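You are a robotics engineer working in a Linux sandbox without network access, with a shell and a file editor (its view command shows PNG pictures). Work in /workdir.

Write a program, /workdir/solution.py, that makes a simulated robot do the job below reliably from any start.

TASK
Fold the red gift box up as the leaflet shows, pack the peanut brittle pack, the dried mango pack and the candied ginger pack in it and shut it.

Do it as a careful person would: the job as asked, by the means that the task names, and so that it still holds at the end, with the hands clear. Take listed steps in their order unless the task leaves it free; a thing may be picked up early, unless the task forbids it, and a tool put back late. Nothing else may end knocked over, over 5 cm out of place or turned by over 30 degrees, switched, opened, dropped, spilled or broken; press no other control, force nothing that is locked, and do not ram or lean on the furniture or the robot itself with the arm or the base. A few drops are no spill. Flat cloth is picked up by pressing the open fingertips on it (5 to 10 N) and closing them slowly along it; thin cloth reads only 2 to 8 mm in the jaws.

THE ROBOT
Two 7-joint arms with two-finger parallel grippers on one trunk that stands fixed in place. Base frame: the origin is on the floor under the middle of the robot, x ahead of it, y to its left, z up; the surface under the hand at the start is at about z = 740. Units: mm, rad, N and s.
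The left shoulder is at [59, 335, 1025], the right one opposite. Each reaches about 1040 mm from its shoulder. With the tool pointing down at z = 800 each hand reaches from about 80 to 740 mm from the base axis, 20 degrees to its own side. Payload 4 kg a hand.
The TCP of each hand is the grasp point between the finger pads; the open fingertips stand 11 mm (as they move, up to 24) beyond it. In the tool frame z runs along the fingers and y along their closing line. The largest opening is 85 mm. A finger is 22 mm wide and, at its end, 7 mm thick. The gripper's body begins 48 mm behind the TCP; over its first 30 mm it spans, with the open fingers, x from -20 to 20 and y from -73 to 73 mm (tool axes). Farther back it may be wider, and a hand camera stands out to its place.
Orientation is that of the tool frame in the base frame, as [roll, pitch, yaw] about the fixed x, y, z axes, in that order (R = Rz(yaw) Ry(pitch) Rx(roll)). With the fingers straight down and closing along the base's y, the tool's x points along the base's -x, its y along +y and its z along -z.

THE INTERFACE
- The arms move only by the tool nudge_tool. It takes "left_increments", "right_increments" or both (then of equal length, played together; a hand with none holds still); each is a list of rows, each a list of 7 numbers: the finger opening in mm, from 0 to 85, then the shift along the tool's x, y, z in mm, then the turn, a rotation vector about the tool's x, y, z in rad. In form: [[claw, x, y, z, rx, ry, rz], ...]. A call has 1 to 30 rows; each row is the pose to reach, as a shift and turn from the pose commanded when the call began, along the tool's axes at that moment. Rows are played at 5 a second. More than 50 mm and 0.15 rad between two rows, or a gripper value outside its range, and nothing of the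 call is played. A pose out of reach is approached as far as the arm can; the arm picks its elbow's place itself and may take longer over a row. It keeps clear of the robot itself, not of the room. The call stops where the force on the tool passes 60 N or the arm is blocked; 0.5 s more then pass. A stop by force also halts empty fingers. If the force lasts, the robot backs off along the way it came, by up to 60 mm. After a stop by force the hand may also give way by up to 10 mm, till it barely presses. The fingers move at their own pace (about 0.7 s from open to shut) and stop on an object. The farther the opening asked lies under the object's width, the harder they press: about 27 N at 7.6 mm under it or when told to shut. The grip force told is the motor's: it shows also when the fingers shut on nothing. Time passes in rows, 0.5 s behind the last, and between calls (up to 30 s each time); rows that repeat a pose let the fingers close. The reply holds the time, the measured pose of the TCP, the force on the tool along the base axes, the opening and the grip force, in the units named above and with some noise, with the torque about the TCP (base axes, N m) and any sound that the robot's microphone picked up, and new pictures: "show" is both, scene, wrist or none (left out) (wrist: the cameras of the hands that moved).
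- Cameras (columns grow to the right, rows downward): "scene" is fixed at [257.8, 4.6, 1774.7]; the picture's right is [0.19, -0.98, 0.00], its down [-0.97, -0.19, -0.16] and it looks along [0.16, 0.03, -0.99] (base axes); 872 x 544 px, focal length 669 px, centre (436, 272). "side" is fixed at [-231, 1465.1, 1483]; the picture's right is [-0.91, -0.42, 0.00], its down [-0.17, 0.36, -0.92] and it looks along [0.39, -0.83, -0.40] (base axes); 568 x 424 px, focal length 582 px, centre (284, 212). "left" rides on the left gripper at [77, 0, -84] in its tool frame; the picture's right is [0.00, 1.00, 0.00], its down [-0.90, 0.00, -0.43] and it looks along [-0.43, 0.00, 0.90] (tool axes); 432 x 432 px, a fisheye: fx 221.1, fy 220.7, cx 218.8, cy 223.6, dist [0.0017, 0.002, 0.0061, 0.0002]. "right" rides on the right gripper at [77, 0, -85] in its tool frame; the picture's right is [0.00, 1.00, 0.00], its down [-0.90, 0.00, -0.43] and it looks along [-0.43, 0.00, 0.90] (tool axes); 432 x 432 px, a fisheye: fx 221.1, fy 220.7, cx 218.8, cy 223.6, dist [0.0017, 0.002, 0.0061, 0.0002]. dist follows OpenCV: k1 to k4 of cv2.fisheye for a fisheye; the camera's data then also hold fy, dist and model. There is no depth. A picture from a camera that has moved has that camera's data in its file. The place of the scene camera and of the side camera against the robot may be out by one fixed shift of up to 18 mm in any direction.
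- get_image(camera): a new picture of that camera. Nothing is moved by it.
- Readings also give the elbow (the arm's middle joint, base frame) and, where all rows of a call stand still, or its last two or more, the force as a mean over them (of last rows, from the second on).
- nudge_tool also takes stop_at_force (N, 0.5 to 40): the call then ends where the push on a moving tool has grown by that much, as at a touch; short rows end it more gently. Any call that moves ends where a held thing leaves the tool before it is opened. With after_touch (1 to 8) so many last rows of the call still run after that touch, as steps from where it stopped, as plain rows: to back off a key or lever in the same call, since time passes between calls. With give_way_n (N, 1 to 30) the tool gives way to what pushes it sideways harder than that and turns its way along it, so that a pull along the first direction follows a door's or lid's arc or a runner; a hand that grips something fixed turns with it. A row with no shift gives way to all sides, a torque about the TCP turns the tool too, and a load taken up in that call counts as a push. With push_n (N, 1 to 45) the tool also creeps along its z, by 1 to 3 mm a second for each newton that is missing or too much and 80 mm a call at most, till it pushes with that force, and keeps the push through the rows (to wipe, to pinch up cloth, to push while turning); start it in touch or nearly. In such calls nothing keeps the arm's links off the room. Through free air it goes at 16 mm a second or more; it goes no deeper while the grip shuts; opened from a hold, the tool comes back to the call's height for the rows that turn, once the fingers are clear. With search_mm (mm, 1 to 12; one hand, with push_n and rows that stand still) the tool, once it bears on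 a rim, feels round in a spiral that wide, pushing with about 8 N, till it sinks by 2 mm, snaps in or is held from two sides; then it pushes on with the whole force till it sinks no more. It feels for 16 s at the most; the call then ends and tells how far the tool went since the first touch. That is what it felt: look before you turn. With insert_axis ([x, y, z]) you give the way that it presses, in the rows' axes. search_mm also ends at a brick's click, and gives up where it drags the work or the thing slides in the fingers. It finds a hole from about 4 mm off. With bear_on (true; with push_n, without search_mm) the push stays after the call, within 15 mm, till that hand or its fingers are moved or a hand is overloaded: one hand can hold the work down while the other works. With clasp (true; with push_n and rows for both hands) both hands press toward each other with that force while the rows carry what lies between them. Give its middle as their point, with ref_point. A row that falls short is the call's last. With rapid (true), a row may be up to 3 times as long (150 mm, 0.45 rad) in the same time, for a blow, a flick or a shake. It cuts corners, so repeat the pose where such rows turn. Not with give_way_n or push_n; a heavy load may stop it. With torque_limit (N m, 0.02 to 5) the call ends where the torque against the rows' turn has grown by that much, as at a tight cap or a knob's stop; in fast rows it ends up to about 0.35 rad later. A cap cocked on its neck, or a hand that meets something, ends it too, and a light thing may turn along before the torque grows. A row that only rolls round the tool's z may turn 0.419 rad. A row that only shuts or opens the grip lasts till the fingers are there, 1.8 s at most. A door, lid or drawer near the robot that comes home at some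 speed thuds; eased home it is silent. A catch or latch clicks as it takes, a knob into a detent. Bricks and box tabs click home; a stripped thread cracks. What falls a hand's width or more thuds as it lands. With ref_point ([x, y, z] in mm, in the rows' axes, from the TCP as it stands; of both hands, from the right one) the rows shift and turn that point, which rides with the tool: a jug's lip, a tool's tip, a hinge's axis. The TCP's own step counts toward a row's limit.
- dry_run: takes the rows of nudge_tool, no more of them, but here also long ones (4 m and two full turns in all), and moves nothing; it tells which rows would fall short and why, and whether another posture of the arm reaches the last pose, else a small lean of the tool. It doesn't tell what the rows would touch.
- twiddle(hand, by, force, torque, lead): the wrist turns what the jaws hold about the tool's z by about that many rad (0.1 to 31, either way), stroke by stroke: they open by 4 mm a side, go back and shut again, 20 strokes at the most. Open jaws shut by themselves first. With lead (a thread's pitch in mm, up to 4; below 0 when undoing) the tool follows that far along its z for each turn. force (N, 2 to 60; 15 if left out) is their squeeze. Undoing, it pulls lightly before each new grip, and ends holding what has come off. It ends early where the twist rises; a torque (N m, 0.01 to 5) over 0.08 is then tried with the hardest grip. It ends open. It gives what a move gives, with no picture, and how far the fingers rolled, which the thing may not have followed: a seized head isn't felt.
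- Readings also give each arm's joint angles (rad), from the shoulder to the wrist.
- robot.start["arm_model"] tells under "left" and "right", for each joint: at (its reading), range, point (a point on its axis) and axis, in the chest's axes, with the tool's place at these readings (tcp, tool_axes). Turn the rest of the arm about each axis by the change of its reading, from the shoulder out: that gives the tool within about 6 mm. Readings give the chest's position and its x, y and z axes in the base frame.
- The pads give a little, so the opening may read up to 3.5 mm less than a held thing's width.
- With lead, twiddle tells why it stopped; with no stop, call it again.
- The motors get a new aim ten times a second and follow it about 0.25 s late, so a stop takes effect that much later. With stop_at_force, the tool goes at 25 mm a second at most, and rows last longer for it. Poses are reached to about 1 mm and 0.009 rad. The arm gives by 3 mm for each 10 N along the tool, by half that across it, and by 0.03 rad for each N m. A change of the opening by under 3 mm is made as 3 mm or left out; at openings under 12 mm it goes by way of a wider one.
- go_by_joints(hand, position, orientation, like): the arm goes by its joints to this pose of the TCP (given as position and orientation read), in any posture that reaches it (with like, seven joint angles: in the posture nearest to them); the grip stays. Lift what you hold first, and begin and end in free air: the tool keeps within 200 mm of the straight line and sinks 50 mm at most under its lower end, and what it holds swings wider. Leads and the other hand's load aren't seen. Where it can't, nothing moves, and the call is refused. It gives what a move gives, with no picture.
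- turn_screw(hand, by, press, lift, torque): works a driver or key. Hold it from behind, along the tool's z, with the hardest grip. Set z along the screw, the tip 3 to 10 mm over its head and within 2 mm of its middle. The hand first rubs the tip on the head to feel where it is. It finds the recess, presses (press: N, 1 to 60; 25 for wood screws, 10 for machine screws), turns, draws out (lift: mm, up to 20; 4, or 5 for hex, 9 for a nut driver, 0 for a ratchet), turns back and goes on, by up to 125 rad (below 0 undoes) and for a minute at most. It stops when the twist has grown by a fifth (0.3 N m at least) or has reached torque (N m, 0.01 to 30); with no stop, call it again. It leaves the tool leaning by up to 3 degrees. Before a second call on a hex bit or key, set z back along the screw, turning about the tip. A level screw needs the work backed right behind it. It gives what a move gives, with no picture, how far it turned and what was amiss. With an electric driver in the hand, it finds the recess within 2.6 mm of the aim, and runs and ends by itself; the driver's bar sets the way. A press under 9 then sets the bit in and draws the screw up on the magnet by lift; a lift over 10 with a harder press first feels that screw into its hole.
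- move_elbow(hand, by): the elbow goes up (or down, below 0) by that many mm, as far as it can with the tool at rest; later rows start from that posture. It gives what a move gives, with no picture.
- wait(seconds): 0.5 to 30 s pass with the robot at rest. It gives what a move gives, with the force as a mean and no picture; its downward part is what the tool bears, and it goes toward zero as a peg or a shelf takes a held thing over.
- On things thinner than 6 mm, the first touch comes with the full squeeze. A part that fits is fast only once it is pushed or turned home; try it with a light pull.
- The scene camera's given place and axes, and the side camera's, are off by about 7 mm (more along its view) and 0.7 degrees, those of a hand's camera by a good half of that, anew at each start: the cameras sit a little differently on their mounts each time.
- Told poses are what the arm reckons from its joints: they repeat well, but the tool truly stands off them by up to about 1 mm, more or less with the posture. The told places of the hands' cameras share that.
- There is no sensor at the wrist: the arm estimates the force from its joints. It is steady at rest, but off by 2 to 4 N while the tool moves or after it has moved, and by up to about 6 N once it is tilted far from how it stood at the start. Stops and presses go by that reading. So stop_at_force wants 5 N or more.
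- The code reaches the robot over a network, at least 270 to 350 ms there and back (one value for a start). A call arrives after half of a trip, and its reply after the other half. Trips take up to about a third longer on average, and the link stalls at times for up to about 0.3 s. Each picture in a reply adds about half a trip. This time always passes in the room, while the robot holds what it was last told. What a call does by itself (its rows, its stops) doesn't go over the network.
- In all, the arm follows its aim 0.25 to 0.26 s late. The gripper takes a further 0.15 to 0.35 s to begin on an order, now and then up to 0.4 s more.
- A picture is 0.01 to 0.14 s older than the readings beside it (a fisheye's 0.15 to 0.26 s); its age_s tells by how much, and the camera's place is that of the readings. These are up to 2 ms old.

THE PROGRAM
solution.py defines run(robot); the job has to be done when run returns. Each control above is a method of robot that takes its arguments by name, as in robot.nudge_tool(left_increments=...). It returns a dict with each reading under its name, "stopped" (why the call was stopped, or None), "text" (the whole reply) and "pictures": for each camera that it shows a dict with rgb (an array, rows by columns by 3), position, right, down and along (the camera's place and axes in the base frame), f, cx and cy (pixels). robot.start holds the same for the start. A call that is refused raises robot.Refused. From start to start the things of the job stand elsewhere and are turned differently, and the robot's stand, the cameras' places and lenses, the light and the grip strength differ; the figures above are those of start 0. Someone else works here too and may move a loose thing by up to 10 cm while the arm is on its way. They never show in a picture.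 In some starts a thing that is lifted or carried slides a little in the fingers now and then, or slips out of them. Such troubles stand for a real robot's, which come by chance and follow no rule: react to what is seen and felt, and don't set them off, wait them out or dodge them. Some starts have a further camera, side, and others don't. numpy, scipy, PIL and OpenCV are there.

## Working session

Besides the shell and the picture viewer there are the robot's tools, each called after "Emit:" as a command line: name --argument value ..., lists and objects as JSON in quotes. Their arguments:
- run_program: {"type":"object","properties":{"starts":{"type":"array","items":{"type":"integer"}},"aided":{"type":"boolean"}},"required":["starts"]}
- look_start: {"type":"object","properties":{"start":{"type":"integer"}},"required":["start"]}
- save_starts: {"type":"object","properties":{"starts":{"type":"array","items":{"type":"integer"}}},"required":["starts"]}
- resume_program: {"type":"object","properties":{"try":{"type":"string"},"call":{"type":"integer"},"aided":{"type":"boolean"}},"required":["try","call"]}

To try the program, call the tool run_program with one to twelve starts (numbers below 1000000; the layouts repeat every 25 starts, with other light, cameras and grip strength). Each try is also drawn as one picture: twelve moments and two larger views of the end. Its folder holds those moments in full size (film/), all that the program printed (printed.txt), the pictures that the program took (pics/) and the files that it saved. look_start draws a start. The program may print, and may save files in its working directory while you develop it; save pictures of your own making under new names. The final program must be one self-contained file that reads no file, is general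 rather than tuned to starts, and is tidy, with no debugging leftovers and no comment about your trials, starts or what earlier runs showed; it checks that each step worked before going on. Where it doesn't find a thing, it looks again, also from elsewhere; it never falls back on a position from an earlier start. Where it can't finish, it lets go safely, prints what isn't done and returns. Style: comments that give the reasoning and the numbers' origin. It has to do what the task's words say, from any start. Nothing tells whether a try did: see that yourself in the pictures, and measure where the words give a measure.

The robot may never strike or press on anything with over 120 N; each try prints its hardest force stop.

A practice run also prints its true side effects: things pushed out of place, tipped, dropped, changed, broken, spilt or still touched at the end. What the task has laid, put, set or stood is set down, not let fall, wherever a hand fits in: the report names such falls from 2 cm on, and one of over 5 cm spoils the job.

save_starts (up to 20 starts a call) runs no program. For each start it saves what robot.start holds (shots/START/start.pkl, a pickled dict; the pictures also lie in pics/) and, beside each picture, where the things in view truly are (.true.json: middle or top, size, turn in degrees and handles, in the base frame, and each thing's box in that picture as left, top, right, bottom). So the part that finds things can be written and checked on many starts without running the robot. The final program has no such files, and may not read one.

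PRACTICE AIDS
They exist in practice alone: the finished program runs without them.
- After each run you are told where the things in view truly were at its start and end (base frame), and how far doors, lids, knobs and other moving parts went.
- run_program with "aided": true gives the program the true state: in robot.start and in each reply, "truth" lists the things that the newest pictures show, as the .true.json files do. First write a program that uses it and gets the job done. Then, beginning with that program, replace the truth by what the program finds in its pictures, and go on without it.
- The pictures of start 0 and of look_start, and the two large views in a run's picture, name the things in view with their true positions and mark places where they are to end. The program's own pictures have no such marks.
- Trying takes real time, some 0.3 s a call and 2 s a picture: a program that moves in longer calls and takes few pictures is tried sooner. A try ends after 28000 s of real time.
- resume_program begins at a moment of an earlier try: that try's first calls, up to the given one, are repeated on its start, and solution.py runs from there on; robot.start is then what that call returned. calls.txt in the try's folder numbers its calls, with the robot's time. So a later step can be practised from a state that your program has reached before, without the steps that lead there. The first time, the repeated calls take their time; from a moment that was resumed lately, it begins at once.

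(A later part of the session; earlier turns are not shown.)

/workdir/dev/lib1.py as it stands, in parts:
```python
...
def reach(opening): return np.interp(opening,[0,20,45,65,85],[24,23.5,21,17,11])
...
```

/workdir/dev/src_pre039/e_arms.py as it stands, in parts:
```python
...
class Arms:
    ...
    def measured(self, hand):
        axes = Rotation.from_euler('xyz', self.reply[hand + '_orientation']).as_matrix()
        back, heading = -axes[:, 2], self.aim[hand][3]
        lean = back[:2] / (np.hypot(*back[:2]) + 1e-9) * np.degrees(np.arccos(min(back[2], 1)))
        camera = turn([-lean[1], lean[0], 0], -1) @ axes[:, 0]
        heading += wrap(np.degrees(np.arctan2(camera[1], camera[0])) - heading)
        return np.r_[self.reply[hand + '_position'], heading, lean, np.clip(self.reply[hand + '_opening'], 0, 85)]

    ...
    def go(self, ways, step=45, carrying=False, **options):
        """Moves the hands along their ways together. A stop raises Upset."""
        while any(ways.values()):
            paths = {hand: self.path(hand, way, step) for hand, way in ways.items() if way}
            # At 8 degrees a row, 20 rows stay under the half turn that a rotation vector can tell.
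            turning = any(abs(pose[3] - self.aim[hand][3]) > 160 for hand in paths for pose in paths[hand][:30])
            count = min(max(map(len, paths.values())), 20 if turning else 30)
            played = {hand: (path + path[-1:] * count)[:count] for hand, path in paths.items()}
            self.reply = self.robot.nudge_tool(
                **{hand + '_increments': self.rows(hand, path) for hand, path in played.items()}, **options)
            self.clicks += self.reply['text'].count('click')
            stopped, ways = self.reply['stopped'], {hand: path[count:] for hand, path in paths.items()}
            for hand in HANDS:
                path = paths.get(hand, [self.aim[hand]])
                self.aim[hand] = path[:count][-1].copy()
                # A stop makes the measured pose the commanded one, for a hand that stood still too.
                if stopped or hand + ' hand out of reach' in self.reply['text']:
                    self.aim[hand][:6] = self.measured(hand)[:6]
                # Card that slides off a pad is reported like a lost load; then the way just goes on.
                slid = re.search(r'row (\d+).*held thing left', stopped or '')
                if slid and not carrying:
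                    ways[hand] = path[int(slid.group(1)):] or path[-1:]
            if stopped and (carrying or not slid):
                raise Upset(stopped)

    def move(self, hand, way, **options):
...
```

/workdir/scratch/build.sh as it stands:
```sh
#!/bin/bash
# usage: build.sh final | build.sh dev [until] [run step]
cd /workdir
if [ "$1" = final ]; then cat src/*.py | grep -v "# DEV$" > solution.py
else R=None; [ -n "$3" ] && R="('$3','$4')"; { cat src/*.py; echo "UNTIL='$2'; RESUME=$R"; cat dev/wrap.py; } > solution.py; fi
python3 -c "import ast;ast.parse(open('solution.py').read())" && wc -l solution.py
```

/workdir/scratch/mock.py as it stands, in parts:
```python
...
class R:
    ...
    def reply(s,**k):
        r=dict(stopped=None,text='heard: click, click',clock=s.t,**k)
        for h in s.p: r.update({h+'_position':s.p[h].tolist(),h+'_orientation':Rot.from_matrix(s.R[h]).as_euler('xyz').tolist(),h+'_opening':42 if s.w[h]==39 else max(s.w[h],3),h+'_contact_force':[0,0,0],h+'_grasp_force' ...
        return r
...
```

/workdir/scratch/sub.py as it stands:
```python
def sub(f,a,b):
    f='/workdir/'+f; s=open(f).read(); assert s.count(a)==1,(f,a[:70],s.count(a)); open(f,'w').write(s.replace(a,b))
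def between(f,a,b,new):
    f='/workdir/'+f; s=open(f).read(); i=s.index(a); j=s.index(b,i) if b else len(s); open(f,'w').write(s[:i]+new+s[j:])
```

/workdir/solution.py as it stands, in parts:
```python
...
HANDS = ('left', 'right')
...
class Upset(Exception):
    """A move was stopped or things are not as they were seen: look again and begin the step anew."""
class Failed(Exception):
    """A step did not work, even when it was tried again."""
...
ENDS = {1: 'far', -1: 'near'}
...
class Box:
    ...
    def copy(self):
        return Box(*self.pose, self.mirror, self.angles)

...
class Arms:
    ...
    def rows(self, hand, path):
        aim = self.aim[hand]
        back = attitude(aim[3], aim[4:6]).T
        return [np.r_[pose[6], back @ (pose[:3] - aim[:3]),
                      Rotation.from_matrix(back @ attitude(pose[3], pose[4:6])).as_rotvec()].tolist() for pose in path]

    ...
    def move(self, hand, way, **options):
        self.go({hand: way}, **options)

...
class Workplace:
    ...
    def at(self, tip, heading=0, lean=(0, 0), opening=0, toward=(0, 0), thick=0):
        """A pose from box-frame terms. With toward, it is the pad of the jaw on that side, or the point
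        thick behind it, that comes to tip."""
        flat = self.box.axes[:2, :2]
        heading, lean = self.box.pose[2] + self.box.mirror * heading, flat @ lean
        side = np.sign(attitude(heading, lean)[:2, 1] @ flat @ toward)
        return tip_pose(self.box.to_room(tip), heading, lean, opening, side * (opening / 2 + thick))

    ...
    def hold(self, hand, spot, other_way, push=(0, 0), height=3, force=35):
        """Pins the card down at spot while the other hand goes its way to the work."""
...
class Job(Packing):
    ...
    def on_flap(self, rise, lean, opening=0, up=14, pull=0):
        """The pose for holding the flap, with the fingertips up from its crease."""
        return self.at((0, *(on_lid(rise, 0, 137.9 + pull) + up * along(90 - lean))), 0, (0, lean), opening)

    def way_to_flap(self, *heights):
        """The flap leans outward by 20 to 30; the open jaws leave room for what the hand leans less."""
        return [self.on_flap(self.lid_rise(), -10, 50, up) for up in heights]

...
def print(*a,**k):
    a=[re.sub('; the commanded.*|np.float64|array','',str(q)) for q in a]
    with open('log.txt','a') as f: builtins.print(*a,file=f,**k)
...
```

```bash
cd /workdir; grep -h -E "lifted|refolded|bw 48|bw 76|lid 66|slide|packing|TEXT.*(reach|leant)" runs/040_start{1,3,6,7,13,16}/log.txt runs/039_start{2,4,21}/log.txt | cut -c1-150 | head -70; cat runs/040_start9/cks.txt; sed -n 365,380p runs/040_start9/calls.txt | cut -c1-200; ls runs/040_start9/film runs/040_start9/pics | tail -20
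```

```text
 slide [509.4 186.8  21.2] [ 16.  10. -21.] slack -46
 slide [520.5 197.4   8.5] [ 4.   0.  -8.4] slack -11
 slide [522.7 197.2   5.7] [ 4.   0.  -5.5] slack -1
  TEXT c206 hold right hand out of reach, (row 12: joint 4 at its end ; short by 5.0 mm and 0.035 rad)
  . lifted c376 e [-0.3 -1.5  0.2] tilt 1 ('F', [-2, -2, -7], [-1, -1, -3]) fl=-4 bw=82 Nbe=89 Fbe=89
  . refolded c390 e [ 0.4 -0.3 -0.3] tilt 0 ('F', [-2, 1, 2], [0, -1, 1]) fl=130 bw=15 Fbe=82 Nbe=82
  . bw 48 c403 e [-0.5 -1.7  0.2] tilt 0 ('F', [1, 1, 0], [-1, -1, 0]) ('F', [-2, -2, 0], [-1, 0, -1]) fl=75 L=3
  . bw 76 c406 e [-0.2 -1.4  0.2] tilt 0 ('F', [1, 2, 0], [0, -1, 0]) ('F', [-2, -2, 0], [-1, 0, -2]) L=7 bw=82
  . lid 66 c409 e [ 0.1 -1.5] tilt 0 ('F', [1, 2, 0], [-1, -1, 0]) ('F', [-2, -3, 4], [-1, 0, -1]) L=70 bw=90 Nbe=90 Fbe=90
 slide [492.8 103.9  -1.5] [36.   0.  -4.7] slack -24
  . lifted c378 e [-0.7 -0.6 -0.1] tilt 1 ('F', [3, -2, -9], [0, 0, -2]) fl=-5 bw=83 Fbe=89 Nbe=89
  TEXT c386 refold_flap left hand out of reach, (row 10: joint 4 at its end ; short by 9.0 mm and 0.0 rad)
  . refolded c392 e [-1.3 -1.5 -0.4] tilt 0 ('F', [0, 2, -1], [0, 0, 0]) fl=130 bw=14 Fbe=82 Nbe=82
  . bw 48 c405 e [-0.8 -0.8 -0.1] tilt 0 ('F', [-1, 2, -1], [-1, 0, 0]) ('F', [3, -2, 2], [0, 1, 0]) fl=76 L=3
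  . bw 76 c408 e [-0.9 -0.8 -0.1] tilt 0 ('F', [-2, 1, -1], [-1, 0, 0]) ('F', [3, -4, 1], [0, 0, 0]) L=7 bw=82
  . lid 66 c411 e [-1.4 -0.7] tilt 0 ('F', [-1, 1, -1], [-1, 0, 0]) ('F', [2, -4, 4], [0, 0, 1]) L=68 bw=90 Fbe=90 Nbe=90
  . lifted c337 e [ 0.6 -0.3 -0.8] tilt 0 ('F', [3, 0, -8], [1, -1, -4]) fl=-4 wt=88 bw=83 Fbe=89 Nbe=89
  . refolded c351 e [ 0.  -1.  -0.3] tilt 0 ('F', [0, 0, 3], [1, 0, -1]) fl=130 bw=14 Fbe=82 Nbe=82
  . bw 48 c365 e [ 0.6 -0.1 -0.2] tilt 0 ('F', [-1, 0, 2], [0, 0, -1]) ('F', [0, 0, -1], [0, 1, -2]) fl=75 L=3
  . bw 76 c368 e [ 0.4 -0.  -0.1] tilt 0 ('F', [-1, 0, 2], [0, 0, -1]) ('F', [0, 0, 0], [1, 1, -2]) L=7 bw=82
  . lid 66 c371 e [ 0.3 -0.1] tilt 0 ('F', [-2, 1, 2], [0, 1, -1]) ('F', [-1, 0, 2], [1, 1, -2]) L=71 bw=90 Fbe=90 Nbe=90
 slide [464.5 235.9 -16.6] [16.  10.  16.2] slack -33
  . lifted c359 e [-1.5 -2.3  0.5] tilt 0 ('F', [0, -4, -10], [-1, 0, -5]) fl=-5 bw=85 Fbe=89 Nbe=89
  . refolded c373 e [-0.8  2.4 -0.6] tilt 0 ('F', [-1, -1, 1], [1, 2, 0]) fl=130 bw=15 Fbe=84 Nbe=82
  . bw 48 c386 e [-1.1 -0.1  0.2] tilt 0 ('F', [-1, 0, 1], [0, 2, 0]) ('F', [0, -3, -1], [1, 0, 0]) fl=74 L=2
  . bw 76 c389 e [-1.   0.2  0.3] tilt 0 ('F', [0, 0, 1], [0, 2, 0]) ('F', [-2, -2, -1], [0, 0, 0]) L=7 bw=82
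  . lid 66 c392 e [-1.   0.1] tilt 0 ('F', [-1, 2, 1], [0, 2, 0]) ('F', [-1, -4, 2], [0, -1, 0]) L=67 bw=90 Fbe=90 Nbe=90
 slide [431.   93.4   8.3] [ 40. -10. -20.] slack -45
  . lifted c344 e [ 1.2 -0.7  0.4] tilt 1 ('F', [0, 1, -7], [-1, 0, 0]) fl=-5 wt=89 bw=81 Nbe=89 Fbe=89
  . refolded c358 e [ 2.  -2.4 -0.4] tilt 0 ('F', [-1, 0, 0], [0, 0, 0]) fl=130 bw=13 Fbe=81 Nbe=82
  . bw 48 c371 e [-0.3  0.8  0.4] tilt 0 ('F', [-1, -1, 0], [0, 1, 0]) ('F', [1, 1, 0], [0, 0, -1]) fl=76 iw=91 L=5
  . bw 76 c374 e [-0.2  1.9  0.4] tilt 0 ('F', [-1, -1, 0], [0, 2, 0]) ('F', [2, 1, 1], [0, 0, -1]) L=9 bw=80
  . lid 66 c377 e [-0.7  1. ] tilt 0 ('F', [-1, 0, 0], [0, 2, 0]) ('F', [0, 1, 2], [0, 0, -1]) L=68 bw=90 Nbe=90 Fbe=90
 slide [501.4 254.9  -7.1] [  24.  -130.    10.3] slack -62
  . lifted c365 e [ 1.8 -1.8 -0.8] tilt 1 ('F', [4, 0, -9], [0, 0, 0]) fl=-5 iw=88 wt=91 bw=82 Nbe=89 Fbe=89
  . refolded c379 e [ 1.6  0.2 -0. ] tilt 0 ('F', [-2, 1, 1], [0, 1, 0]) fl=130 bw=14 Fbe=82 Nbe=84
  . bw 48 c392 e [ 0.7 -1.3  0.2] tilt 0 ('F', [1, 0, 1], [0, 0, 0]) ('F', [0, 3, 0], [0, 1, 1]) fl=75 L=3
  . bw 76 c395 e [ 0.9 -1.   0.2] tilt 0 ('F', [1, 0, 1], [0, 0, 0]) ('F', [0, 2, 0], [0, 1, 0]) L=7 bw=82
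  . lid 66 c398 e [1.1 0. ] tilt 0 ('F', [1, 1, 1], [0, 1, 0]) ('F', [-2, 1, 2], [0, 0, 1]) L=68 bw=90 Nbe=90 Fbe=90
 slide [337.2 224.    3.8] [ 48.   30.  -19.2] slack -104
packing: stopped in row 4 (right hand): the held thing left the tool
  . lifted c355 e [-0.6 -2.5  0. ] tilt 1 ('F', [1, 0, -6], [-1, -1, 0]) fl=-5 bw=82 Fbe=89 Nbe=89
  . refolded c369 e [ 1.6 -0.8 -0.5] tilt 0 ('F', [-1, 3, -2], [1, 0, 0]) fl=130 bw=14 Fbe=83 Nbe=83
  . bw 48 c382 e [-0.8 -0.2  0.3] tilt 0 ('F', [0, 0, -2], [0, 0, 0]) ('F', [-1, 0, 0], [1, 0, 0]) fl=75 L=2
  . bw 76 c385 e [-1.   0.2  0. ] tilt 0 ('F', [1, 1, -2], [0, 0, 0]) ('F', [0, 0, 0], [0, 0, -1]) L=7 bw=81
  . lid 66 c388 e [-1.   0.7] tilt 0 ('F', [0, 1, -3], [0, 0, 0]) ('F', [1, 0, 3], [1, 0, 0]) L=69 bw=90 Fbe=90 Nbe=90
 slide [353.8 330.7   1. ] [ 32.  -90.  -16.1] slack -91
  . lifted c337 e [ 0.2 -0.5 -0.1] tilt 1 ('F', [1, -2, -7], [0, 0, 0]) fl=-4 bw=82 Fbe=89 Nbe=89
  . refolded c351 e [ 0.7 -0.4 -0.1] tilt 0 ('F', [-1, 0, 3], [1, 0, 0]) fl=130 bw=14 Fbe=82 Nbe=83
  . bw 48 c364 e [ 0.  -0.5  0.2] tilt 0 ('F', [-1, 1, -2], [0, 0, 1]) ('F', [-1, -3, 0], [0, 0, 0]) fl=75 L=3
  . bw 76 c367 e [ 0.  -0.3  0.2] tilt 0 ('F', [0, 1, -2], [0, 0, 1]) ('F', [1, -4, -1], [0, 0, 1]) L=7 bw=82
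  . lid 66 c370 e [ 0.1 -0.4] tilt 0 ('F', [0, 2, -2], [0, 0, 1]) ('F', [1, -3, 2], [0, 0, 1]) L=68 bw=90 Nbe=90 Fbe=90
 slide [612.4 246.5  -1.9] [-56.  -40.   -4.2] slack -72
  TEXT c184 hold right hand out of reach, (row 13: joint 4 at its end ; short by 14.0 mm and 0.122 rad)
  TEXT c209 hold right hand out of reach, (row 13: joint 4 at its end ; short by 14.0 mm and 0.105 rad)
  TEXT c231 hold right hand out of reach, (row 13: joint 4 at its end ; short by 13.0 mm and 0.105 rad)
  . lifted c390 e [ 0.2 -1.6  0.1] tilt 1 ('F', [1, -1, -7], [-1, -2, -2]) fl=-4 bw=83 Fbe=89 Nbe=89
  . refolded c404 e [ 0.1 -0.3 -0.8] tilt 0 ('F', [0, -1, 6], [0, 0, 0]) fl=130 bw=15 Fbe=82 Nbe=82
  . bw 48 c417 e [-0.4 -0.8  0.4] tilt 0 ('F', [0, 0, 3], [-1, 0, 0]) ('F', [0, 1, 1], [-1, -1, 0]) fl=75 L=2
  . bw 76 c420 e [-0.2 -0.6  0.5] tilt 0 ('F', [-1, 1, 4], [-1, 0, 0]) ('F', [-1, 0, 2], [-1, -1, -1]) L=7 bw=82
  . lid 66 c423 e [-0.2 -0.8] tilt 0 ('F', [-1, 1, 4], [-1, 0, 0]) ('F', [0, -1, 4], [0, -1, 0]) L=69 bw=90 Nbe=90 Fbe=90
survey 0 t0
fold_sides 15 t34
fold_ears 68 t145
fold_front_wall 110 t227
fold_wings 183 t346
fold_flap 243 t446
pack 265 t491
close_box 360 t682
365 694.2 s nudge_tool
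366 695.5 s nudge_tool
367 695.8 s get_image
368 696.2 s get_image
369 699.1 s nudge_tool
370 705.6 s nudge_tool
371 706.0 s get_image
372 706.4 s get_image
373 712.4 s wait
374 713.5 s nudge_tool
375 718.5 s nudge_tool
376 720.2 s nudge_tool
377 722.1 s nudge_tool
378 722.5 s get_image
379 723.0 s get_image
380 729.2 s nudge_tool
502_left.json
502_left.png
503_right.json
503_right.png
505_left.json
505_left.png
506_right.json
506_right.png
509_left.json
509_left.png
510_right.json
510_right.png
512_left.json
512_left.png
513_right.json
513_right.png
517_left.json
517_left.png
518_right.json
518_right.png
```

```bash
cd /workdir; grep -h -r "out of reach" runs/0[0-3]*/printed.txt runs/*/dbg.txt 2>/dev/null | cut -c1-400 | sort | uniq | shuf -n 6 --random-source=solution.py; cat dev/exp.py | head -30
```

```text
def experiment(job):
    jump(job,'037',354); self=job; arms=job.arms
    def pusher(y, z, lean=45): return self.at((0, y, z), 90, (0, -lean))
    def lift(wall): return pusher(*(on_lid(wall, 0, 138, SKIN) + 12 * along(-55) - 11 * along(35)), 35)
    def push(wall, lid, radius, lean=45): return pusher(*on_lid(wall, lid, radius, SKIN + 11 * abs(sin(wall + lid + lean)) - 5 * (lid > 20)), lean)
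    def tucker(y, z): return self.at((0, y - 2.5, z), 0, (0, 45), 0, (0, -1), TIP)
    arms.go({self.back: [pusher(-270, 190, 10), pusher(-292, 100, 22)], self.front: [self.at((0, 120, 170), 0, (0, 30)), tucker(105, 80)]})
    self.peek('start')
    arms.move(self.front, [tucker(88, 42), tucker(76.5, 42)], step=20)
    for tag,way in (('down',[pusher(-290, 12, 28)]),('l24',[lift(w) for w in (8,16,24)]),('l48',[lift(w) for w in (32,40,48)]),('54',[push(54, 8, 118, 40)]),('62',[push(62, 12, 100)]),('76',[push(76, 16, 80)]),('87',[push(87, 22, 65)]),('89',[push(89, 35, 58)])):
        arms.move(self.back,way,step=18); self.peek(tag,self.back)
    raise Failed('exp')
```

```bash
cd /workdir; for s in 7 1 3 6 13 16; do echo "## $s"; grep -E 'pressed|eased|Fwg=[0-9]+/|Nwg=[0-9]+/|fl=[0-9]+/|home|placed|STOP|: ' runs/040_start$s/log.txt | sed -e "s/tilt 0 //; s/('F', //g" | cut -c1-130; done | head -120
```

```text
## 7
  STOP c152 roll_inner_wall 30 (left hand): the held thing left the tool
  . pressed 9.2 c165 e [-2.6  1.4 -0.9] [-1, -2, 26], [4, 8, 23]) wt=62 iw=118
  . eased 14.8 c168 e [-2.6  1.4 -0.9] [-3, -2, 27], [4, 7, 21]) wt=70 iw=106
  . pressed 9.2 c179 e [-2.4  2.2 -1.1] [0, -2, 25], [5, 7, 22]) wt=66 iw=113
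  TEXT c180 pinch heard: click, click
  . eased 15.2 c182 e [-2.7  2.1 -1.1] [1, -2, 23], [5, 7, 20]) wt=82 iw=97
 c248 t464 cost0.01 mv5 e-0.5,-1.1,0.3 Nwg=98/97
 c269 t506 cost0.01 mv6 e-0.3,-1.2,0.3 fl=73/74
placed [-55.1   9.4  52. ]
 c366 t715 cost0.01 mv2 e-0.9,-0.9 bw=23/27 fl=21/29
 c379 t742 cost0.01 mv3 e-0.0,-1.0 bw=16/19 fl=72/74
  . home c404 e [-1.  -0.1  0.4] [-1, 1, -1], [0, 2, -1]) [-4, -2, 9], [0, 1, 6]) L=92 fl=88 Fs=90
 c410 t793 cost0.02 mv1 e-1.7,-0.7,0.2 bw=87/87 L=94/90 fl=102/89 Nbe=88/89
## 1
  . pressed 9.4 c183 e [-1.2 -0.4 -0.2] [-2, -3, 28], [6, 4, 24]) wt=61 iw=119
  . eased 15.1 c186 e [-1.2 -0.1 -0.2] [-1, -2, 26], [6, 3, 23]) wt=70 iw=104 Fs=88
  . pressed 9.4 c196 e [-0.5 -0.4 -0.3] [-3, -2, 28], [6, 5, 24]) wt=66 iw=114
  TEXT c197 pinch heard: click, click
  . eased 15.1 c199 e [-0.4 -0.2 -0.5] [-1, -3, 24], [6, 4, 22]) wt=82 iw=97
  TEXT c206 hold right hand out of reach, (row 12: joint 4 at its end ; short by 5.0 mm and 0.035 rad)
 c233 t446 cost0.01 mv3 e0.0,-0.4,-0.2 Fwg=99/97
 c263 t495 cost0.01 mv4 e0.4,-1.0,-0.3 Nwg=97/96
 c286 t542 cost0.01 mv2 e-0.1,-0.7,-0.3 fl=74/74
placed [-56.2   9.2  52.3]
 c383 t751 cost0.00 mv3 e-0.1,-0.5 bw=21/25 fl=26/30
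 c396 t778 cost0.01 mv1 e-0.2,-1.1 bw=15/19 fl=73/75
  . home c421 e [-0.1 -1.6  0.2] [0, 3, 0], [0, 0, 0]) [-3, -5, 13], [-1, 1, 8]) L=92 fl=88 Ns=90
 c427 t829 cost0.02 mv3 e-1.0,-1.4,-0.2 bw=87/87 L=90/93 fl=90/87 Nbe=88/89
## 3
folding the near side: the edge slid off the pad
  . pressed 9.1 c184 e [-1.6 -0.3 -0. ] [1, -4, 31], [6, 4, 24]) wt=62 iw=117
  . eased 15.2 c187 e [-1.8 -0.  -0. ] [2, -4, 30], [7, 4, 23]) wt=70 iw=108
  . pressed 9.1 c197 e [-1.9  0.5 -0. ] [0, -4, 31], [6, 4, 24]) wt=67 iw=113
  TEXT c198 pinch heard: click, click
  . eased 15.2 c200 e [-2.1  0.7 -0.2] [1, -4, 29], [6, 3, 21]) wt=88 iw=92
 c236 t437 cost0.01 mv2 e-0.3,-0.3,-0.0 Fwg=99/95
 c266 t489 cost0.01 mv3 e-1.1,-0.1,0.1 Nwg=97/96
 c288 t534 cost0.01 mv2 e-0.7,-0.3,0.5 fl=76/74
placed [-55.4   9.7  52.2]
 c385 t745 cost0.01 mv1 e-1.1,0.2 bw=23/25 fl=29/30
  TEXT c386 refold_flap left hand out of reach, (row 10: joint 4 at its end ; short by 9.0 mm and 0.0 rad)
 c398 t774 cost0.01 mv3 e-1.2,0.2 bw=15/17 fl=77/76
  . home c423 e [-0.9 -0.8 -0.1] [-1, 3, -2], [-1, 0, 1]) [0, -5, 14], [0, 1, 8]) L=92 fl=88 Fs=90
 c429 t825 cost0.02 mv3 e-2.8,-1.0,0.1 bw=87/87 L=101/92 fl=94/87 Fbe=88 Nbe=88/89
## 6
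  STOP c143 roll_inner_wall 30 (left hand): the held thing left the tool
  . pressed 9.2 c156 e [-1.7  1.  -0.6] [0, 1, 32], [8, 6, 24]) wt=63 iw=117
  TEXT c157 pinch heard: click, click
  . eased 15.2 c159 e [-1.7  1.  -0.6] [1, 1, 29], [8, 4, 21]) wt=90 iw=90 Ns=89 Fs=89
 c194 t368 cost0.01 mv3 e-1.1,0.2,-0.2 Fwg=98/95
 c224 t416 cost0.01 mv5 e-0.5,0.4,-0.3 Nwg=96/96
 c247 t463 cost0.01 mv6 e-0.7,0.2,-0.3 fl=75/73
placed [-53.8   9.3  51.8]
 c344 t664 cost0.01 mv3 e-0.7,-0.4 bw=21/25 fl=28/30
 c358 t692 cost0.01 mv3 e-0.2,0.2 bw=15/18 fl=74/75
  . home c383 e [ 0.7 -0.4 -0.4] [0, 1, 2], [0, 0, -1]) [-5, -2, 14], [0, 3, 7]) bw=90
 c389 t740 cost0.01 mv2 e-1.3,-0.2,-0.4 bw=87/88 L=91/94 fl=90/86 Nbe=88/89
## 13
  STOP c149 roll_inner_wall 30 (right hand): the held thing left the tool
  . pressed 9.2 c162 e [0.4 1.2 0. ] [1, 0, 37], [4, 3, 15]) wt=60 iw=119
  TEXT c163 pinch heard: click, click
  . eased 14.8 c165 e [0.4 1.2 0. ] [2, -1, 30], [4, 2, 12]) wt=92 iw=89 Ns=89 Fs=89
 c201 t386 cost0.01 mv3 e0.9,1.5,0.4 Fwg=99/96
 c231 t436 cost0.01 mv4 e0.7,1.3,0.5 Nwg=98/96
 c254 t483 cost0.01 mv8 e0.1,0.8,0.5 fl=76/73
  STOP c275 carry 2 (right hand): the force on the tool changed by as much as 
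setting a pack down: stopped in row 2 (right hand): the force on the tool changed by as much as was asked
placed [-54.4   7.   49.3]
 c351 t680 cost0.01 mv2 e0.8,1.3 bw=21/23 fl=31/29
 c364 t706 cost0.01 mv2 e-0.2,1.7 bw=14/17 fl=77/76
  . home c389 e [0.5 1.8 0.6] [0, -1, 0], [0, 2, 0]) [-2, -2, 20], [0, 1, 8]) L=92 fl=88
 c395 t758 cost0.02 mv1 e-0.3,1.2,0.3 bw=88/87 L=94/92 fl=96/87 Nbe=88/89
## 16
  . pressed 9.2 c162 e [ 2.  -2.1 -0.1] [0, -2, 38], [5, 1, 20]) wt=69 iw=111
  TEXT c163 pinch heard: click, click
  . eased 15.2 c165 e [ 2.  -1.8 -0.2] [-1, -2, 33], [5, 1, 17]) wt=95 iw=86 Ns=90 Fs=90
 c199 t395 cost0.01 mv2 e0.9,0.5,0.0 Fwg=92/90
 c229 t446 cost0.01 mv5 e0.5,0.5,0.2 Nwg=20/11
 c253 t486 cost0.01 mv4 e0.6,0.1,0.6 Nwg=97/94
 c275 t533 cost0.01 mv7 e0.9,-0.0,0.2 fl=72/72
placed [-55.9   8.3  51.3]
 c372 t751 cost0.01 mv4 e1.2,-0.4 bw=20/24 fl=25/28
 c385 t777 cost0.01 mv1 e0.7,0.1 bw=16/18 fl=75/75
  . home c410 e [ 1.3 -0.9  0.2] [1, -1, 2], [0, 0, 0]) [-1, 2, 15], [0, 1, 7]) L=92 fl=88
 c416 t830 cost0.02 mv2 e-0.9,-0.2,0.2 bw=88/87 L=92/93 fl=93/87 Fbe=88 Nbe=88/89
```

```bash
cd /workdir; cat > dev/exp.py <<'EOF'
def experiment(job):
    self=job; arms=job.arms; hand=self.back
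    def elb(t): print(t,'L',np.array(arms.reply['left_elbow']),np.array(arms.reply['left_joint angles'])*57.3,'R',np.array(arms.reply['right_elbow']))
    elb('begin')
    self.hold(self.front, (0, -15), self.way_to_flap(120, 70), height=23, force=12)
    elb('hold')
    def dry(tag):
        out=[]
        for lean in (-5,-15,-25):
            way=[self.on_flap(rise, np.interp(rise,[0,88],[-5,lean]), pull=3) for rise in np.linspace(0, 88, 15)]
            r=arms.robot.dry_run(**{hand+'_increments':arms.rows(hand,way)})
            out.append(r['text'][:150].replace('\n',' '))
        print(tag,*out,sep='\n   ')
    dry('as is')
    for heading,lean in ((0,(0,40)),(0,(0,15)),(0,(15,20)),(0,(-15,25)),(0,(0,28))):
        try: arms.move(self.front,[self.at((0,-15,100),heading,lean),self.at((0,-15,45),heading,lean)])
        except Upset as u: print(u)
        elb(str((heading,lean))); dry('')
    for by in (-60,-60,-60):
        arms.reply=arms.robot.move_elbow(hand=self.front,by=by); print(arms.reply['text'][:200]); elb('elbow'); dry('')
    raise Failed('exp')
EOF
scratch/build.sh dev none 040 close_box; cat dev/exp.py >> solution.py; grep -n "exp" scratch/*.sh | head
```

```text
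1474 solution.py
```

Emit:
resume_program --try "040_start9" --call 360 --aided true

```text
start 9: the program ran to its end; ended at 714 s after 43 calls; force stops 0; side effects: none; picture: runs/041_start9/film.png
truly, at the start (base frame, mm): red gift box middle [393.0, 239.0, 741.0], turned 163.0 degrees; peanut brittle pack middle [439.0, -139.0, 758.0], turned -176.0 degrees; red gift box inside top [392.0, 238.0, 743.0], turned 163.0 degrees; dried mango pack middle [444.0, -217.0, 758.0], turned -176.0 degrees; candied ginger pack middle [449.0, -294.0, 758.0], turned -176.0 degrees; red gift box left back ear middle [474.0, 112.0, 741.0], turned to 0.0 degrees (shut 90.0, open 0.0); red gift box back wall middle [363.0, 145.0, 741.0], turned to -0.0 degrees (shut 90.0, open 0.0); sweets board middle [444.0, -217.0, 744.0], turned -176.0 degrees; red gift box left side middle [503.0, 205.0, 741.0], turned to 0.0 degrees (shut 90.0, open 0.0); gift box leaflet middle [660.0, 81.0, 873.0], turned -99.0 degrees; red gift box left lid wing middle [436.0, 23.0, 741.0], turned to 0.0 degrees (shut 90.0, open 0.0); red gift box lid middle [336.0, 57.0, 741.0], turned to -0.0 degrees (shut 90.0, open 0.0); red gift box front wall middle [422.0, 333.0, 741.0], turned to -0.0 degrees (shut 90.0, open 0.0); red gift box left front ear middle [532.0, 301.0, 741.0], turned to -0.0 degrees (shut 90.0, open 0.0); red gift box right back ear middle [253.0, 180.0, 741.0], turned to 0.0 degrees (shut 90.0, open 0.0); red gift box right side middle [282.0, 273.0, 741.0], turned to 0.0 degrees (shut 90.0, open 0.0)
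truly, at the end (base frame, mm): red gift box middle [388.0, 251.0, 741.0], turned 170.0 degrees; peanut brittle pack middle [436.0, 238.0, 753.0], turned -100.0 degrees; red gift box inside top [387.0, 249.0, 743.0], turned 170.0 degrees; dried mango pack middle [391.0, 244.0, 753.0], turned -101.0 degrees; candied ginger pack middle [330.0, 257.0, 753.0], turned -101.0 degrees; red gift box lid flap middle [339.0, -11.0, 760.0], turned to 73.8 degrees (shut 90.0, open 0.0); red gift box wall top middle [400.0, 320.0, 790.0], turned to 84.8 degrees (shut 90.0, open 0.0); red gift box inner wall middle [400.0, 317.0, 767.0], turned to 94.3 degrees (shut 90.0, open 0.0); red gift box front wall middle [401.0, 324.0, 766.0], turned to 89.4 degrees (shut 90.0, open 0.0); red gift box right side middle [297.0, 267.0, 766.0], turned to 88.9 degrees (shut 90.0, open 0.0); red gift box left side middle [478.0, 234.0, 766.0], turned to 88.9 degrees (shut 90.0, open 0.0); red gift box right back ear middle [310.0, 190.0, 766.0], turned to 82.9 degrees (shut 90.0, open 0.0); red gift box left back ear middle [438.0, 165.0, 766.0], turned to 80.8 degrees (shut 90.0, open 0.0); red gift box right front ear middle [339.0, 332.0, 766.0], turned to 89.6 degrees (shut 90.0, open 0.0); red gift box left front ear middle [462.0, 309.0, 766.0], turned to 89.6 degrees (shut 90.0, open 0.0); red gift box back wall middle [370.0, 154.0, 742.0], turned to 0.0 degrees (shut 90.0, open 0.0)
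truly, parts that move: red gift box left back ear turns from 90 (shut) to 0 (open) degrees: 0 at the start, -76.4 to 146.4 on the way, 80.8 at the end; red gift box back wall turns from 90 (shut) to 0 (open) degrees: -0 at the start, -0.9 to 1.1 on the way, 0 at the end; red gift box left side turns from 90 (shut) to 0 (open) degrees: 0 at the start, 0 to 160.2 on the way, 88.9 at the end; red gift box left lid wing turns from 90 (shut) to 0 (open) degrees: 0 at the start, 0 to 165 on the way, 95.5 at the end; red gift box lid turns from 90 (shut) to 0 (open) degrees: -0 at the start, -0 to 0.1 on the way, -0 at the end; red gift box front wall turns from 90 (shut) to 0 (open) degrees: -0 at the start, -0.1 to 90.6 on the way, 89.4 at the end; red gift box left front ear turns from 90 (shut) to 0 (open) degrees: -0 at the start, -76.5 to 147.3 on the way, 89.6 at the end; red gift box right back ear turns from 90 (shut) to 0 (open) degrees: 0 at the start, -74.9 to 149.4 on the way, 82.9 at the end
```

```bash
cd /workdir; cut -c1-200 runs/041_start9/log.txt
```

```text
begin L [  44.   103.  1378.7] [ 97.2  31.8  99.1 126.3 -35.6  64.1  20.6] R [ 134.2 -256.  1431.8]
hold L [ 351.  203. 1301.] [ 24.9  48.2  51.6 125.4 -68.4  68.5  86.1] R [ 181.2 -170.9 1395.1]
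as is
   right hand would fall short: row 13, 14, 15 (row 13: the arm would meet the other arm; short by 11.0 mm and 0.0 rad; no clear posture reaches the last
   every row is in reach
   every row is in reach
(0, (0, 40)) L [ 380.9  257.  1286.9] [ 14.1  50.9  47.3 120.8 -65.1  79.3  89.3] R [ 181.2 -170.9 1395.1]

   every row is in reach
   every row is in reach
   every row is in reach
(0, (0, 15)) L [ 274.9  145.9 1336.2] [ 42.2  41.5  59.4 127.  -62.4  57.9  70.5] R [ 181.2 -170.9 1395.1]

   right hand would fall short: row 12, 13, 14, 15 (row 12: the arm would meet the other arm; short by 19.0 mm and 0.0 rad; no clear posture reaches the 
   right hand would fall short: row 14, 15 (row 14: the arm would meet the other arm; short by 6.0 mm and 0.0 rad; no clear posture reaches the last pose
   every row is in reach
(0, (15, 20)) L [ 331.   174.9 1306.9] [ 31.2  47.2  48.7 110.8 -48.4  71.3  55.7] R [ 181.2 -170.9 1395.1]

   right hand would fall short: row 12, 13, 14, 15 (row 12: the arm would meet the other arm; short by 10.0 mm and 0.0 rad; no clear posture reaches the 
   right hand would fall short: row 15 (row 15: the arm would meet the other arm; short by 20.0 mm and 0.017 rad; no clear posture reaches the last pose 
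   every row is in reach
(0, (-15, 25)) L [ 302.  262. 1362.] [ 17.4  36.1  41.  139.8 -82.9  52.3 105.3] R [ 181.2 -170.9 1395.1]

   every row is in reach
   every row is in reach
   every row is in reach
(0, (0, 28)) L [ 330.2  213.  1326. ] [ 24.9  43.7  50.2 124.5 -63.7  66.7  80.7] R [ 181.2 -170.9 1395.1]

   right hand would fall short: row 14, 15 (row 14: the arm would meet the other arm; short by 21.0 mm and 0.0 rad; no clear posture reaches the last pos
   every row is in reach
   every row is in reach
clock: 708.0
left_position: [386.4, 246.9, 806.0]
left_orientation: [2.657, -0.002, -0.185]
left_contact_force: [-2.6, 0.7, -0.2]
left_wrist_torque: [-0.27, -0.41, 0.24]
left_opening: 0.0
left_grasp_f
elbow L [ 351.   139.9 1262.1] [ 34.7  54.9  69.5 124.9 -69.4  83.4  87.9] R [ 181.  -169.8 1395. ]

   right hand would fall short: row 9, 10, 11, 12, 13, 14, 15 (row 9: the arm would meet the other arm; short by 10.0 mm and 0.0 rad; no clear posture re
   right hand would fall short: row 13, 14, 15 (row 13: the arm would meet the other arm; short by 20.0 mm and 0.017 rad; no clear posture reaches the la
   every row is in reach
clock: 710.5
left_position: [386.3, 247.0, 805.7]
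left_orientation: [2.657, -0.002, -0.185]
left_contact_force: [-2.2, 2.4, 0.3]
left_wrist_torque: [-0.29, -0.26, 0.0]
left_opening: 0.0
left_grasp_for
elbow L [ 366.9  103.1 1201. ] [ 38.1  64.4  80.6 125.  -72.2  96.2  92. ] R [ 181.3 -170.9 1395.2]

   right hand would fall short: row 8, 9, 10, 11, 12, 13, 14, 15 (row 8: the arm would meet the other arm; short by 10.0 mm and 0.0 rad; no clear posture
   right hand would fall short: row 9, 10, 11, 12, 13, 14, 15 (row 9: the arm would meet the other arm; short by 8.0 mm and 0.0 rad; no clear posture rea
   right hand would fall short: row 12, 13, 14, 15 (row 12: the arm would meet the other arm; short by 20.0 mm and 0.017 rad; no clear posture reaches th
clock: 713.0
left_position: [386.3, 247.2, 805.6]
left_orientation: [2.657, 0.0, -0.185]
left_contact_force: [-2.1, 2.4, 0.1]
left_wrist_torque: [-0.45, -0.36, 0.13]
left_opening: 0.0
left_grasp_force
elbow L [ 379.    84.9 1149. ] [ 39.2  71.9  88.1 125.  -73.8 106.   94.7] R [ 181.3 -170.9 1395.2]

   right hand would fall short: row 7, 8, 9, 10, 11, 12, 13, 14, 15 (row 7: the arm would meet the other arm; short by 18.0 mm and 0.0 rad; no clear post
   right hand would fall short: row 8, 9, 10, 11, 12, 13, 14, 15 (row 8: the arm would meet the other arm; short by 5.0 mm and 0.0 rad; no clear posture 
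   right hand would fall short: row 10, 11, 12, 13, 14, 15 (row 10: the arm would meet the other arm; short by 15.0 mm and 0.017 rad; no clear posture re
FAILED Failed('exp')
end c403 t713 elbow (262.0, 'experiment') end 737.0
```

```bash
cd /workdir; cat runs/040_start5/cks.txt
PYTHONPATH=scratch python3 - <<'EOF'
from sub import *
sub('src/e_arms.py','''            stopped, ways = self.reply['stopped'], {hand: path[count:] for hand, path in paths.items()}
            for hand in HANDS:
                path = paths.get(hand, [self.aim[hand]])
                self.aim[hand] = path[:count][-1].copy()
                # A stop makes the measured pose the commanded one, for a hand that stood still too.
                if stopped or hand + ' hand out of reach' in self.reply['text']:
                    self.aim[hand][:6] = self.measured(hand)[:6]
                # Card that slides off a pad is reported like a lost load; then the way just goes on.
                slid = re.search(r'row (\\d+).*held thing left', stopped or '')
                if slid and not carrying:
                    ways[hand] = path[int(slid.group(1)):] or path[-1:]
            if stopped and (carrying or not slid):
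                raise Upset(stopped)
''','''            stopped, text = self.reply['stopped'], self.reply['text']
            # Card that slides off a pad is reported like a lost load, and a row that falls short ends
            # its call too. In both cases the way goes on from the next row.
            slid = not carrying and re.search(r'row (\\d+).*held thing left', stopped or '')
            short = re.search(r'out of reach.*?row (\\d+).*?short by ([\\d.]+)', text)
            count = int((slid or short).group(1)) if slid or short else count
            for hand in HANDS:
                self.aim[hand] = paths.get(hand, [self.aim[hand]])[:count][-1].copy()
                # A stop makes the measured pose the commanded one, for a hand that stood still too.
                if stopped or hand + ' hand out of reach' in text:
                    self.aim[hand][:6] = self.measured(hand)[:6]
            ways = {hand: path[count:] or path[-1:] * bool(slid) for hand, path in paths.items()}
            if stopped and not slid:
                raise Upset(stopped)
            if short and float(short.group(2)) > 40:
                raise Upset('a pose is out of reach')
''')
EOF
grep -rh "out of reach" runs/*/dbg.txt runs/*/printed.txt runs/0[01]*/log.txt | cut -c1-330 | shuf -n 5 --random-source=solution.py; grep -h "out of reach" runs/03[5-9]*/log.txt runs/040*/log.txt | grep -o "c[0-9]* [a-z_]* .*short by [0-9.]*" | cut -d' ' -f2- | sed 's/row [0-9]*: //' | sort | uniq -c | sort -k2 | cut -c1-150 | head -40
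```

```text
survey 0 t0
fold_sides 15 t36
fold_ears 71 t152
fold_front_wall 114 t237
fold_wings 201 t379
fold_flap 259 t477
pack 281 t521
close_box 359 t686
  TEXT 1 right hand out of reach, approached as far as the arm can: row 9 (row 9: joint 6, 7 at its end (1 is at the shoulder); short by 12.0 mm and 0.14 rad)
  TEXT left hand out of reach, approached as far as the arm can: row 1 (row 1: joint 6 at its end (1 is at the shoulder); short by 2.0 mm and 0.087 rad)
  TEXT left hand out of reach, approached as far as the arm can: row 1 (row 1: joint 6 at its end (1 is at the shoulder); short by 3.0 mm and 0.087 rad)
  TEXT 1 right hand out of reach, approached as far as the arm can: row 9 (row 9: joint 6, 7 at its end (1 is at the shoulder); short by 10.0 mm and 0.105 rad)
  TEXT left hand out of reach, approached as far as the arm can: row 12 (row 12: joint 6 at its end (1 is at the shoulder); short by 4.0 mm and 0.105 rad) | the left wrist leant on something, up to 8 N
      1 carry right hand out of reach, (joint 4 at its end ; short by 7.0
      2 hold right hand out of reach, (joint 4 at its end ; short by 13.0
      2 hold right hand out of reach, (joint 4 at its end ; short by 14.0
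      1 hold right hand out of reach, (joint 4 at its end ; short by 5.0
      8 pick right hand out of reach, (joint 4 at its end ; short by 11.0
      1 pick right hand out of reach, (joint 4 at its end ; short by 12.0
      8 pick right hand out of reach, (joint 4 at its end ; short by 13.0
      1 pick right hand out of reach, (joint 4 at its end ; short by 23.0
      1 pick right hand out of reach, (joint 4 at its end ; short by 28.0
      2 pick right hand out of reach, (joint 4 at its end ; short by 29.0
      2 pick right hand out of reach, (joint 4 at its end ; short by 30.0
      4 pick right hand out of reach, (joint 4 at its end ; short by 31.0
      1 pick right hand out of reach, (joint 4 at its end ; short by 32.0
      2 pick right hand out of reach, (joint 4 at its end ; short by 42.0
      5 pick right hand out of reach, (joint 4 at its end ; short by 43.0
      1 pick right hand out of reach, (joint 4 at its end ; short by 44.0
      1 raise_back_wall right hand out of reach, (joint 4 at its end ; short by 12.0
      1 raise_back_wall right hand out of reach, (the arm would meet the other arm; short by 10.0
      1 raise_back_wall right hand out of reach, (the arm would meet the other arm; short by 12.0
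      1 raise_back_wall right hand out of reach, (the arm would meet the other arm; short by 19.0
      1 raise_back_wall right hand out of reach, (the arm would meet the other arm; short by 20.0
      1 refold_flap left hand out of reach, (joint 4 at its end ; short by 9.0
      2 right hand out of reach, approached as far as the arm can: row 10 (joint 4, 6 at its end (1 is at the shoulder); short by 
      3 right hand out of reach, approached as far as the arm can: row 11 (joint 4, 6 at its end (1 is at the shoulder); short by 
      2 right hand out of reach, approached as far as the arm can: row 13 (joint 4 at its end (1 is at the shoulder); short by 12.
      1 right hand out of reach, approached as far as the arm can: row 13 (joint 4 at its end (1 is at the shoulder); short by 14.
      2 right hand out of reach, approached as far as the arm can: row 14 (joint 6 at its end (1 is at the shoulder); short by 10.
      1 right hand out of reach, approached as far as the arm can: row 18 (joint 4 at its end (1 is at the shoulder); short by 7.0
      1 right hand out of reach, approached as far as the arm can: row 19 (joint 4 at its end (1 is at the shoulder); short by 7.0
```

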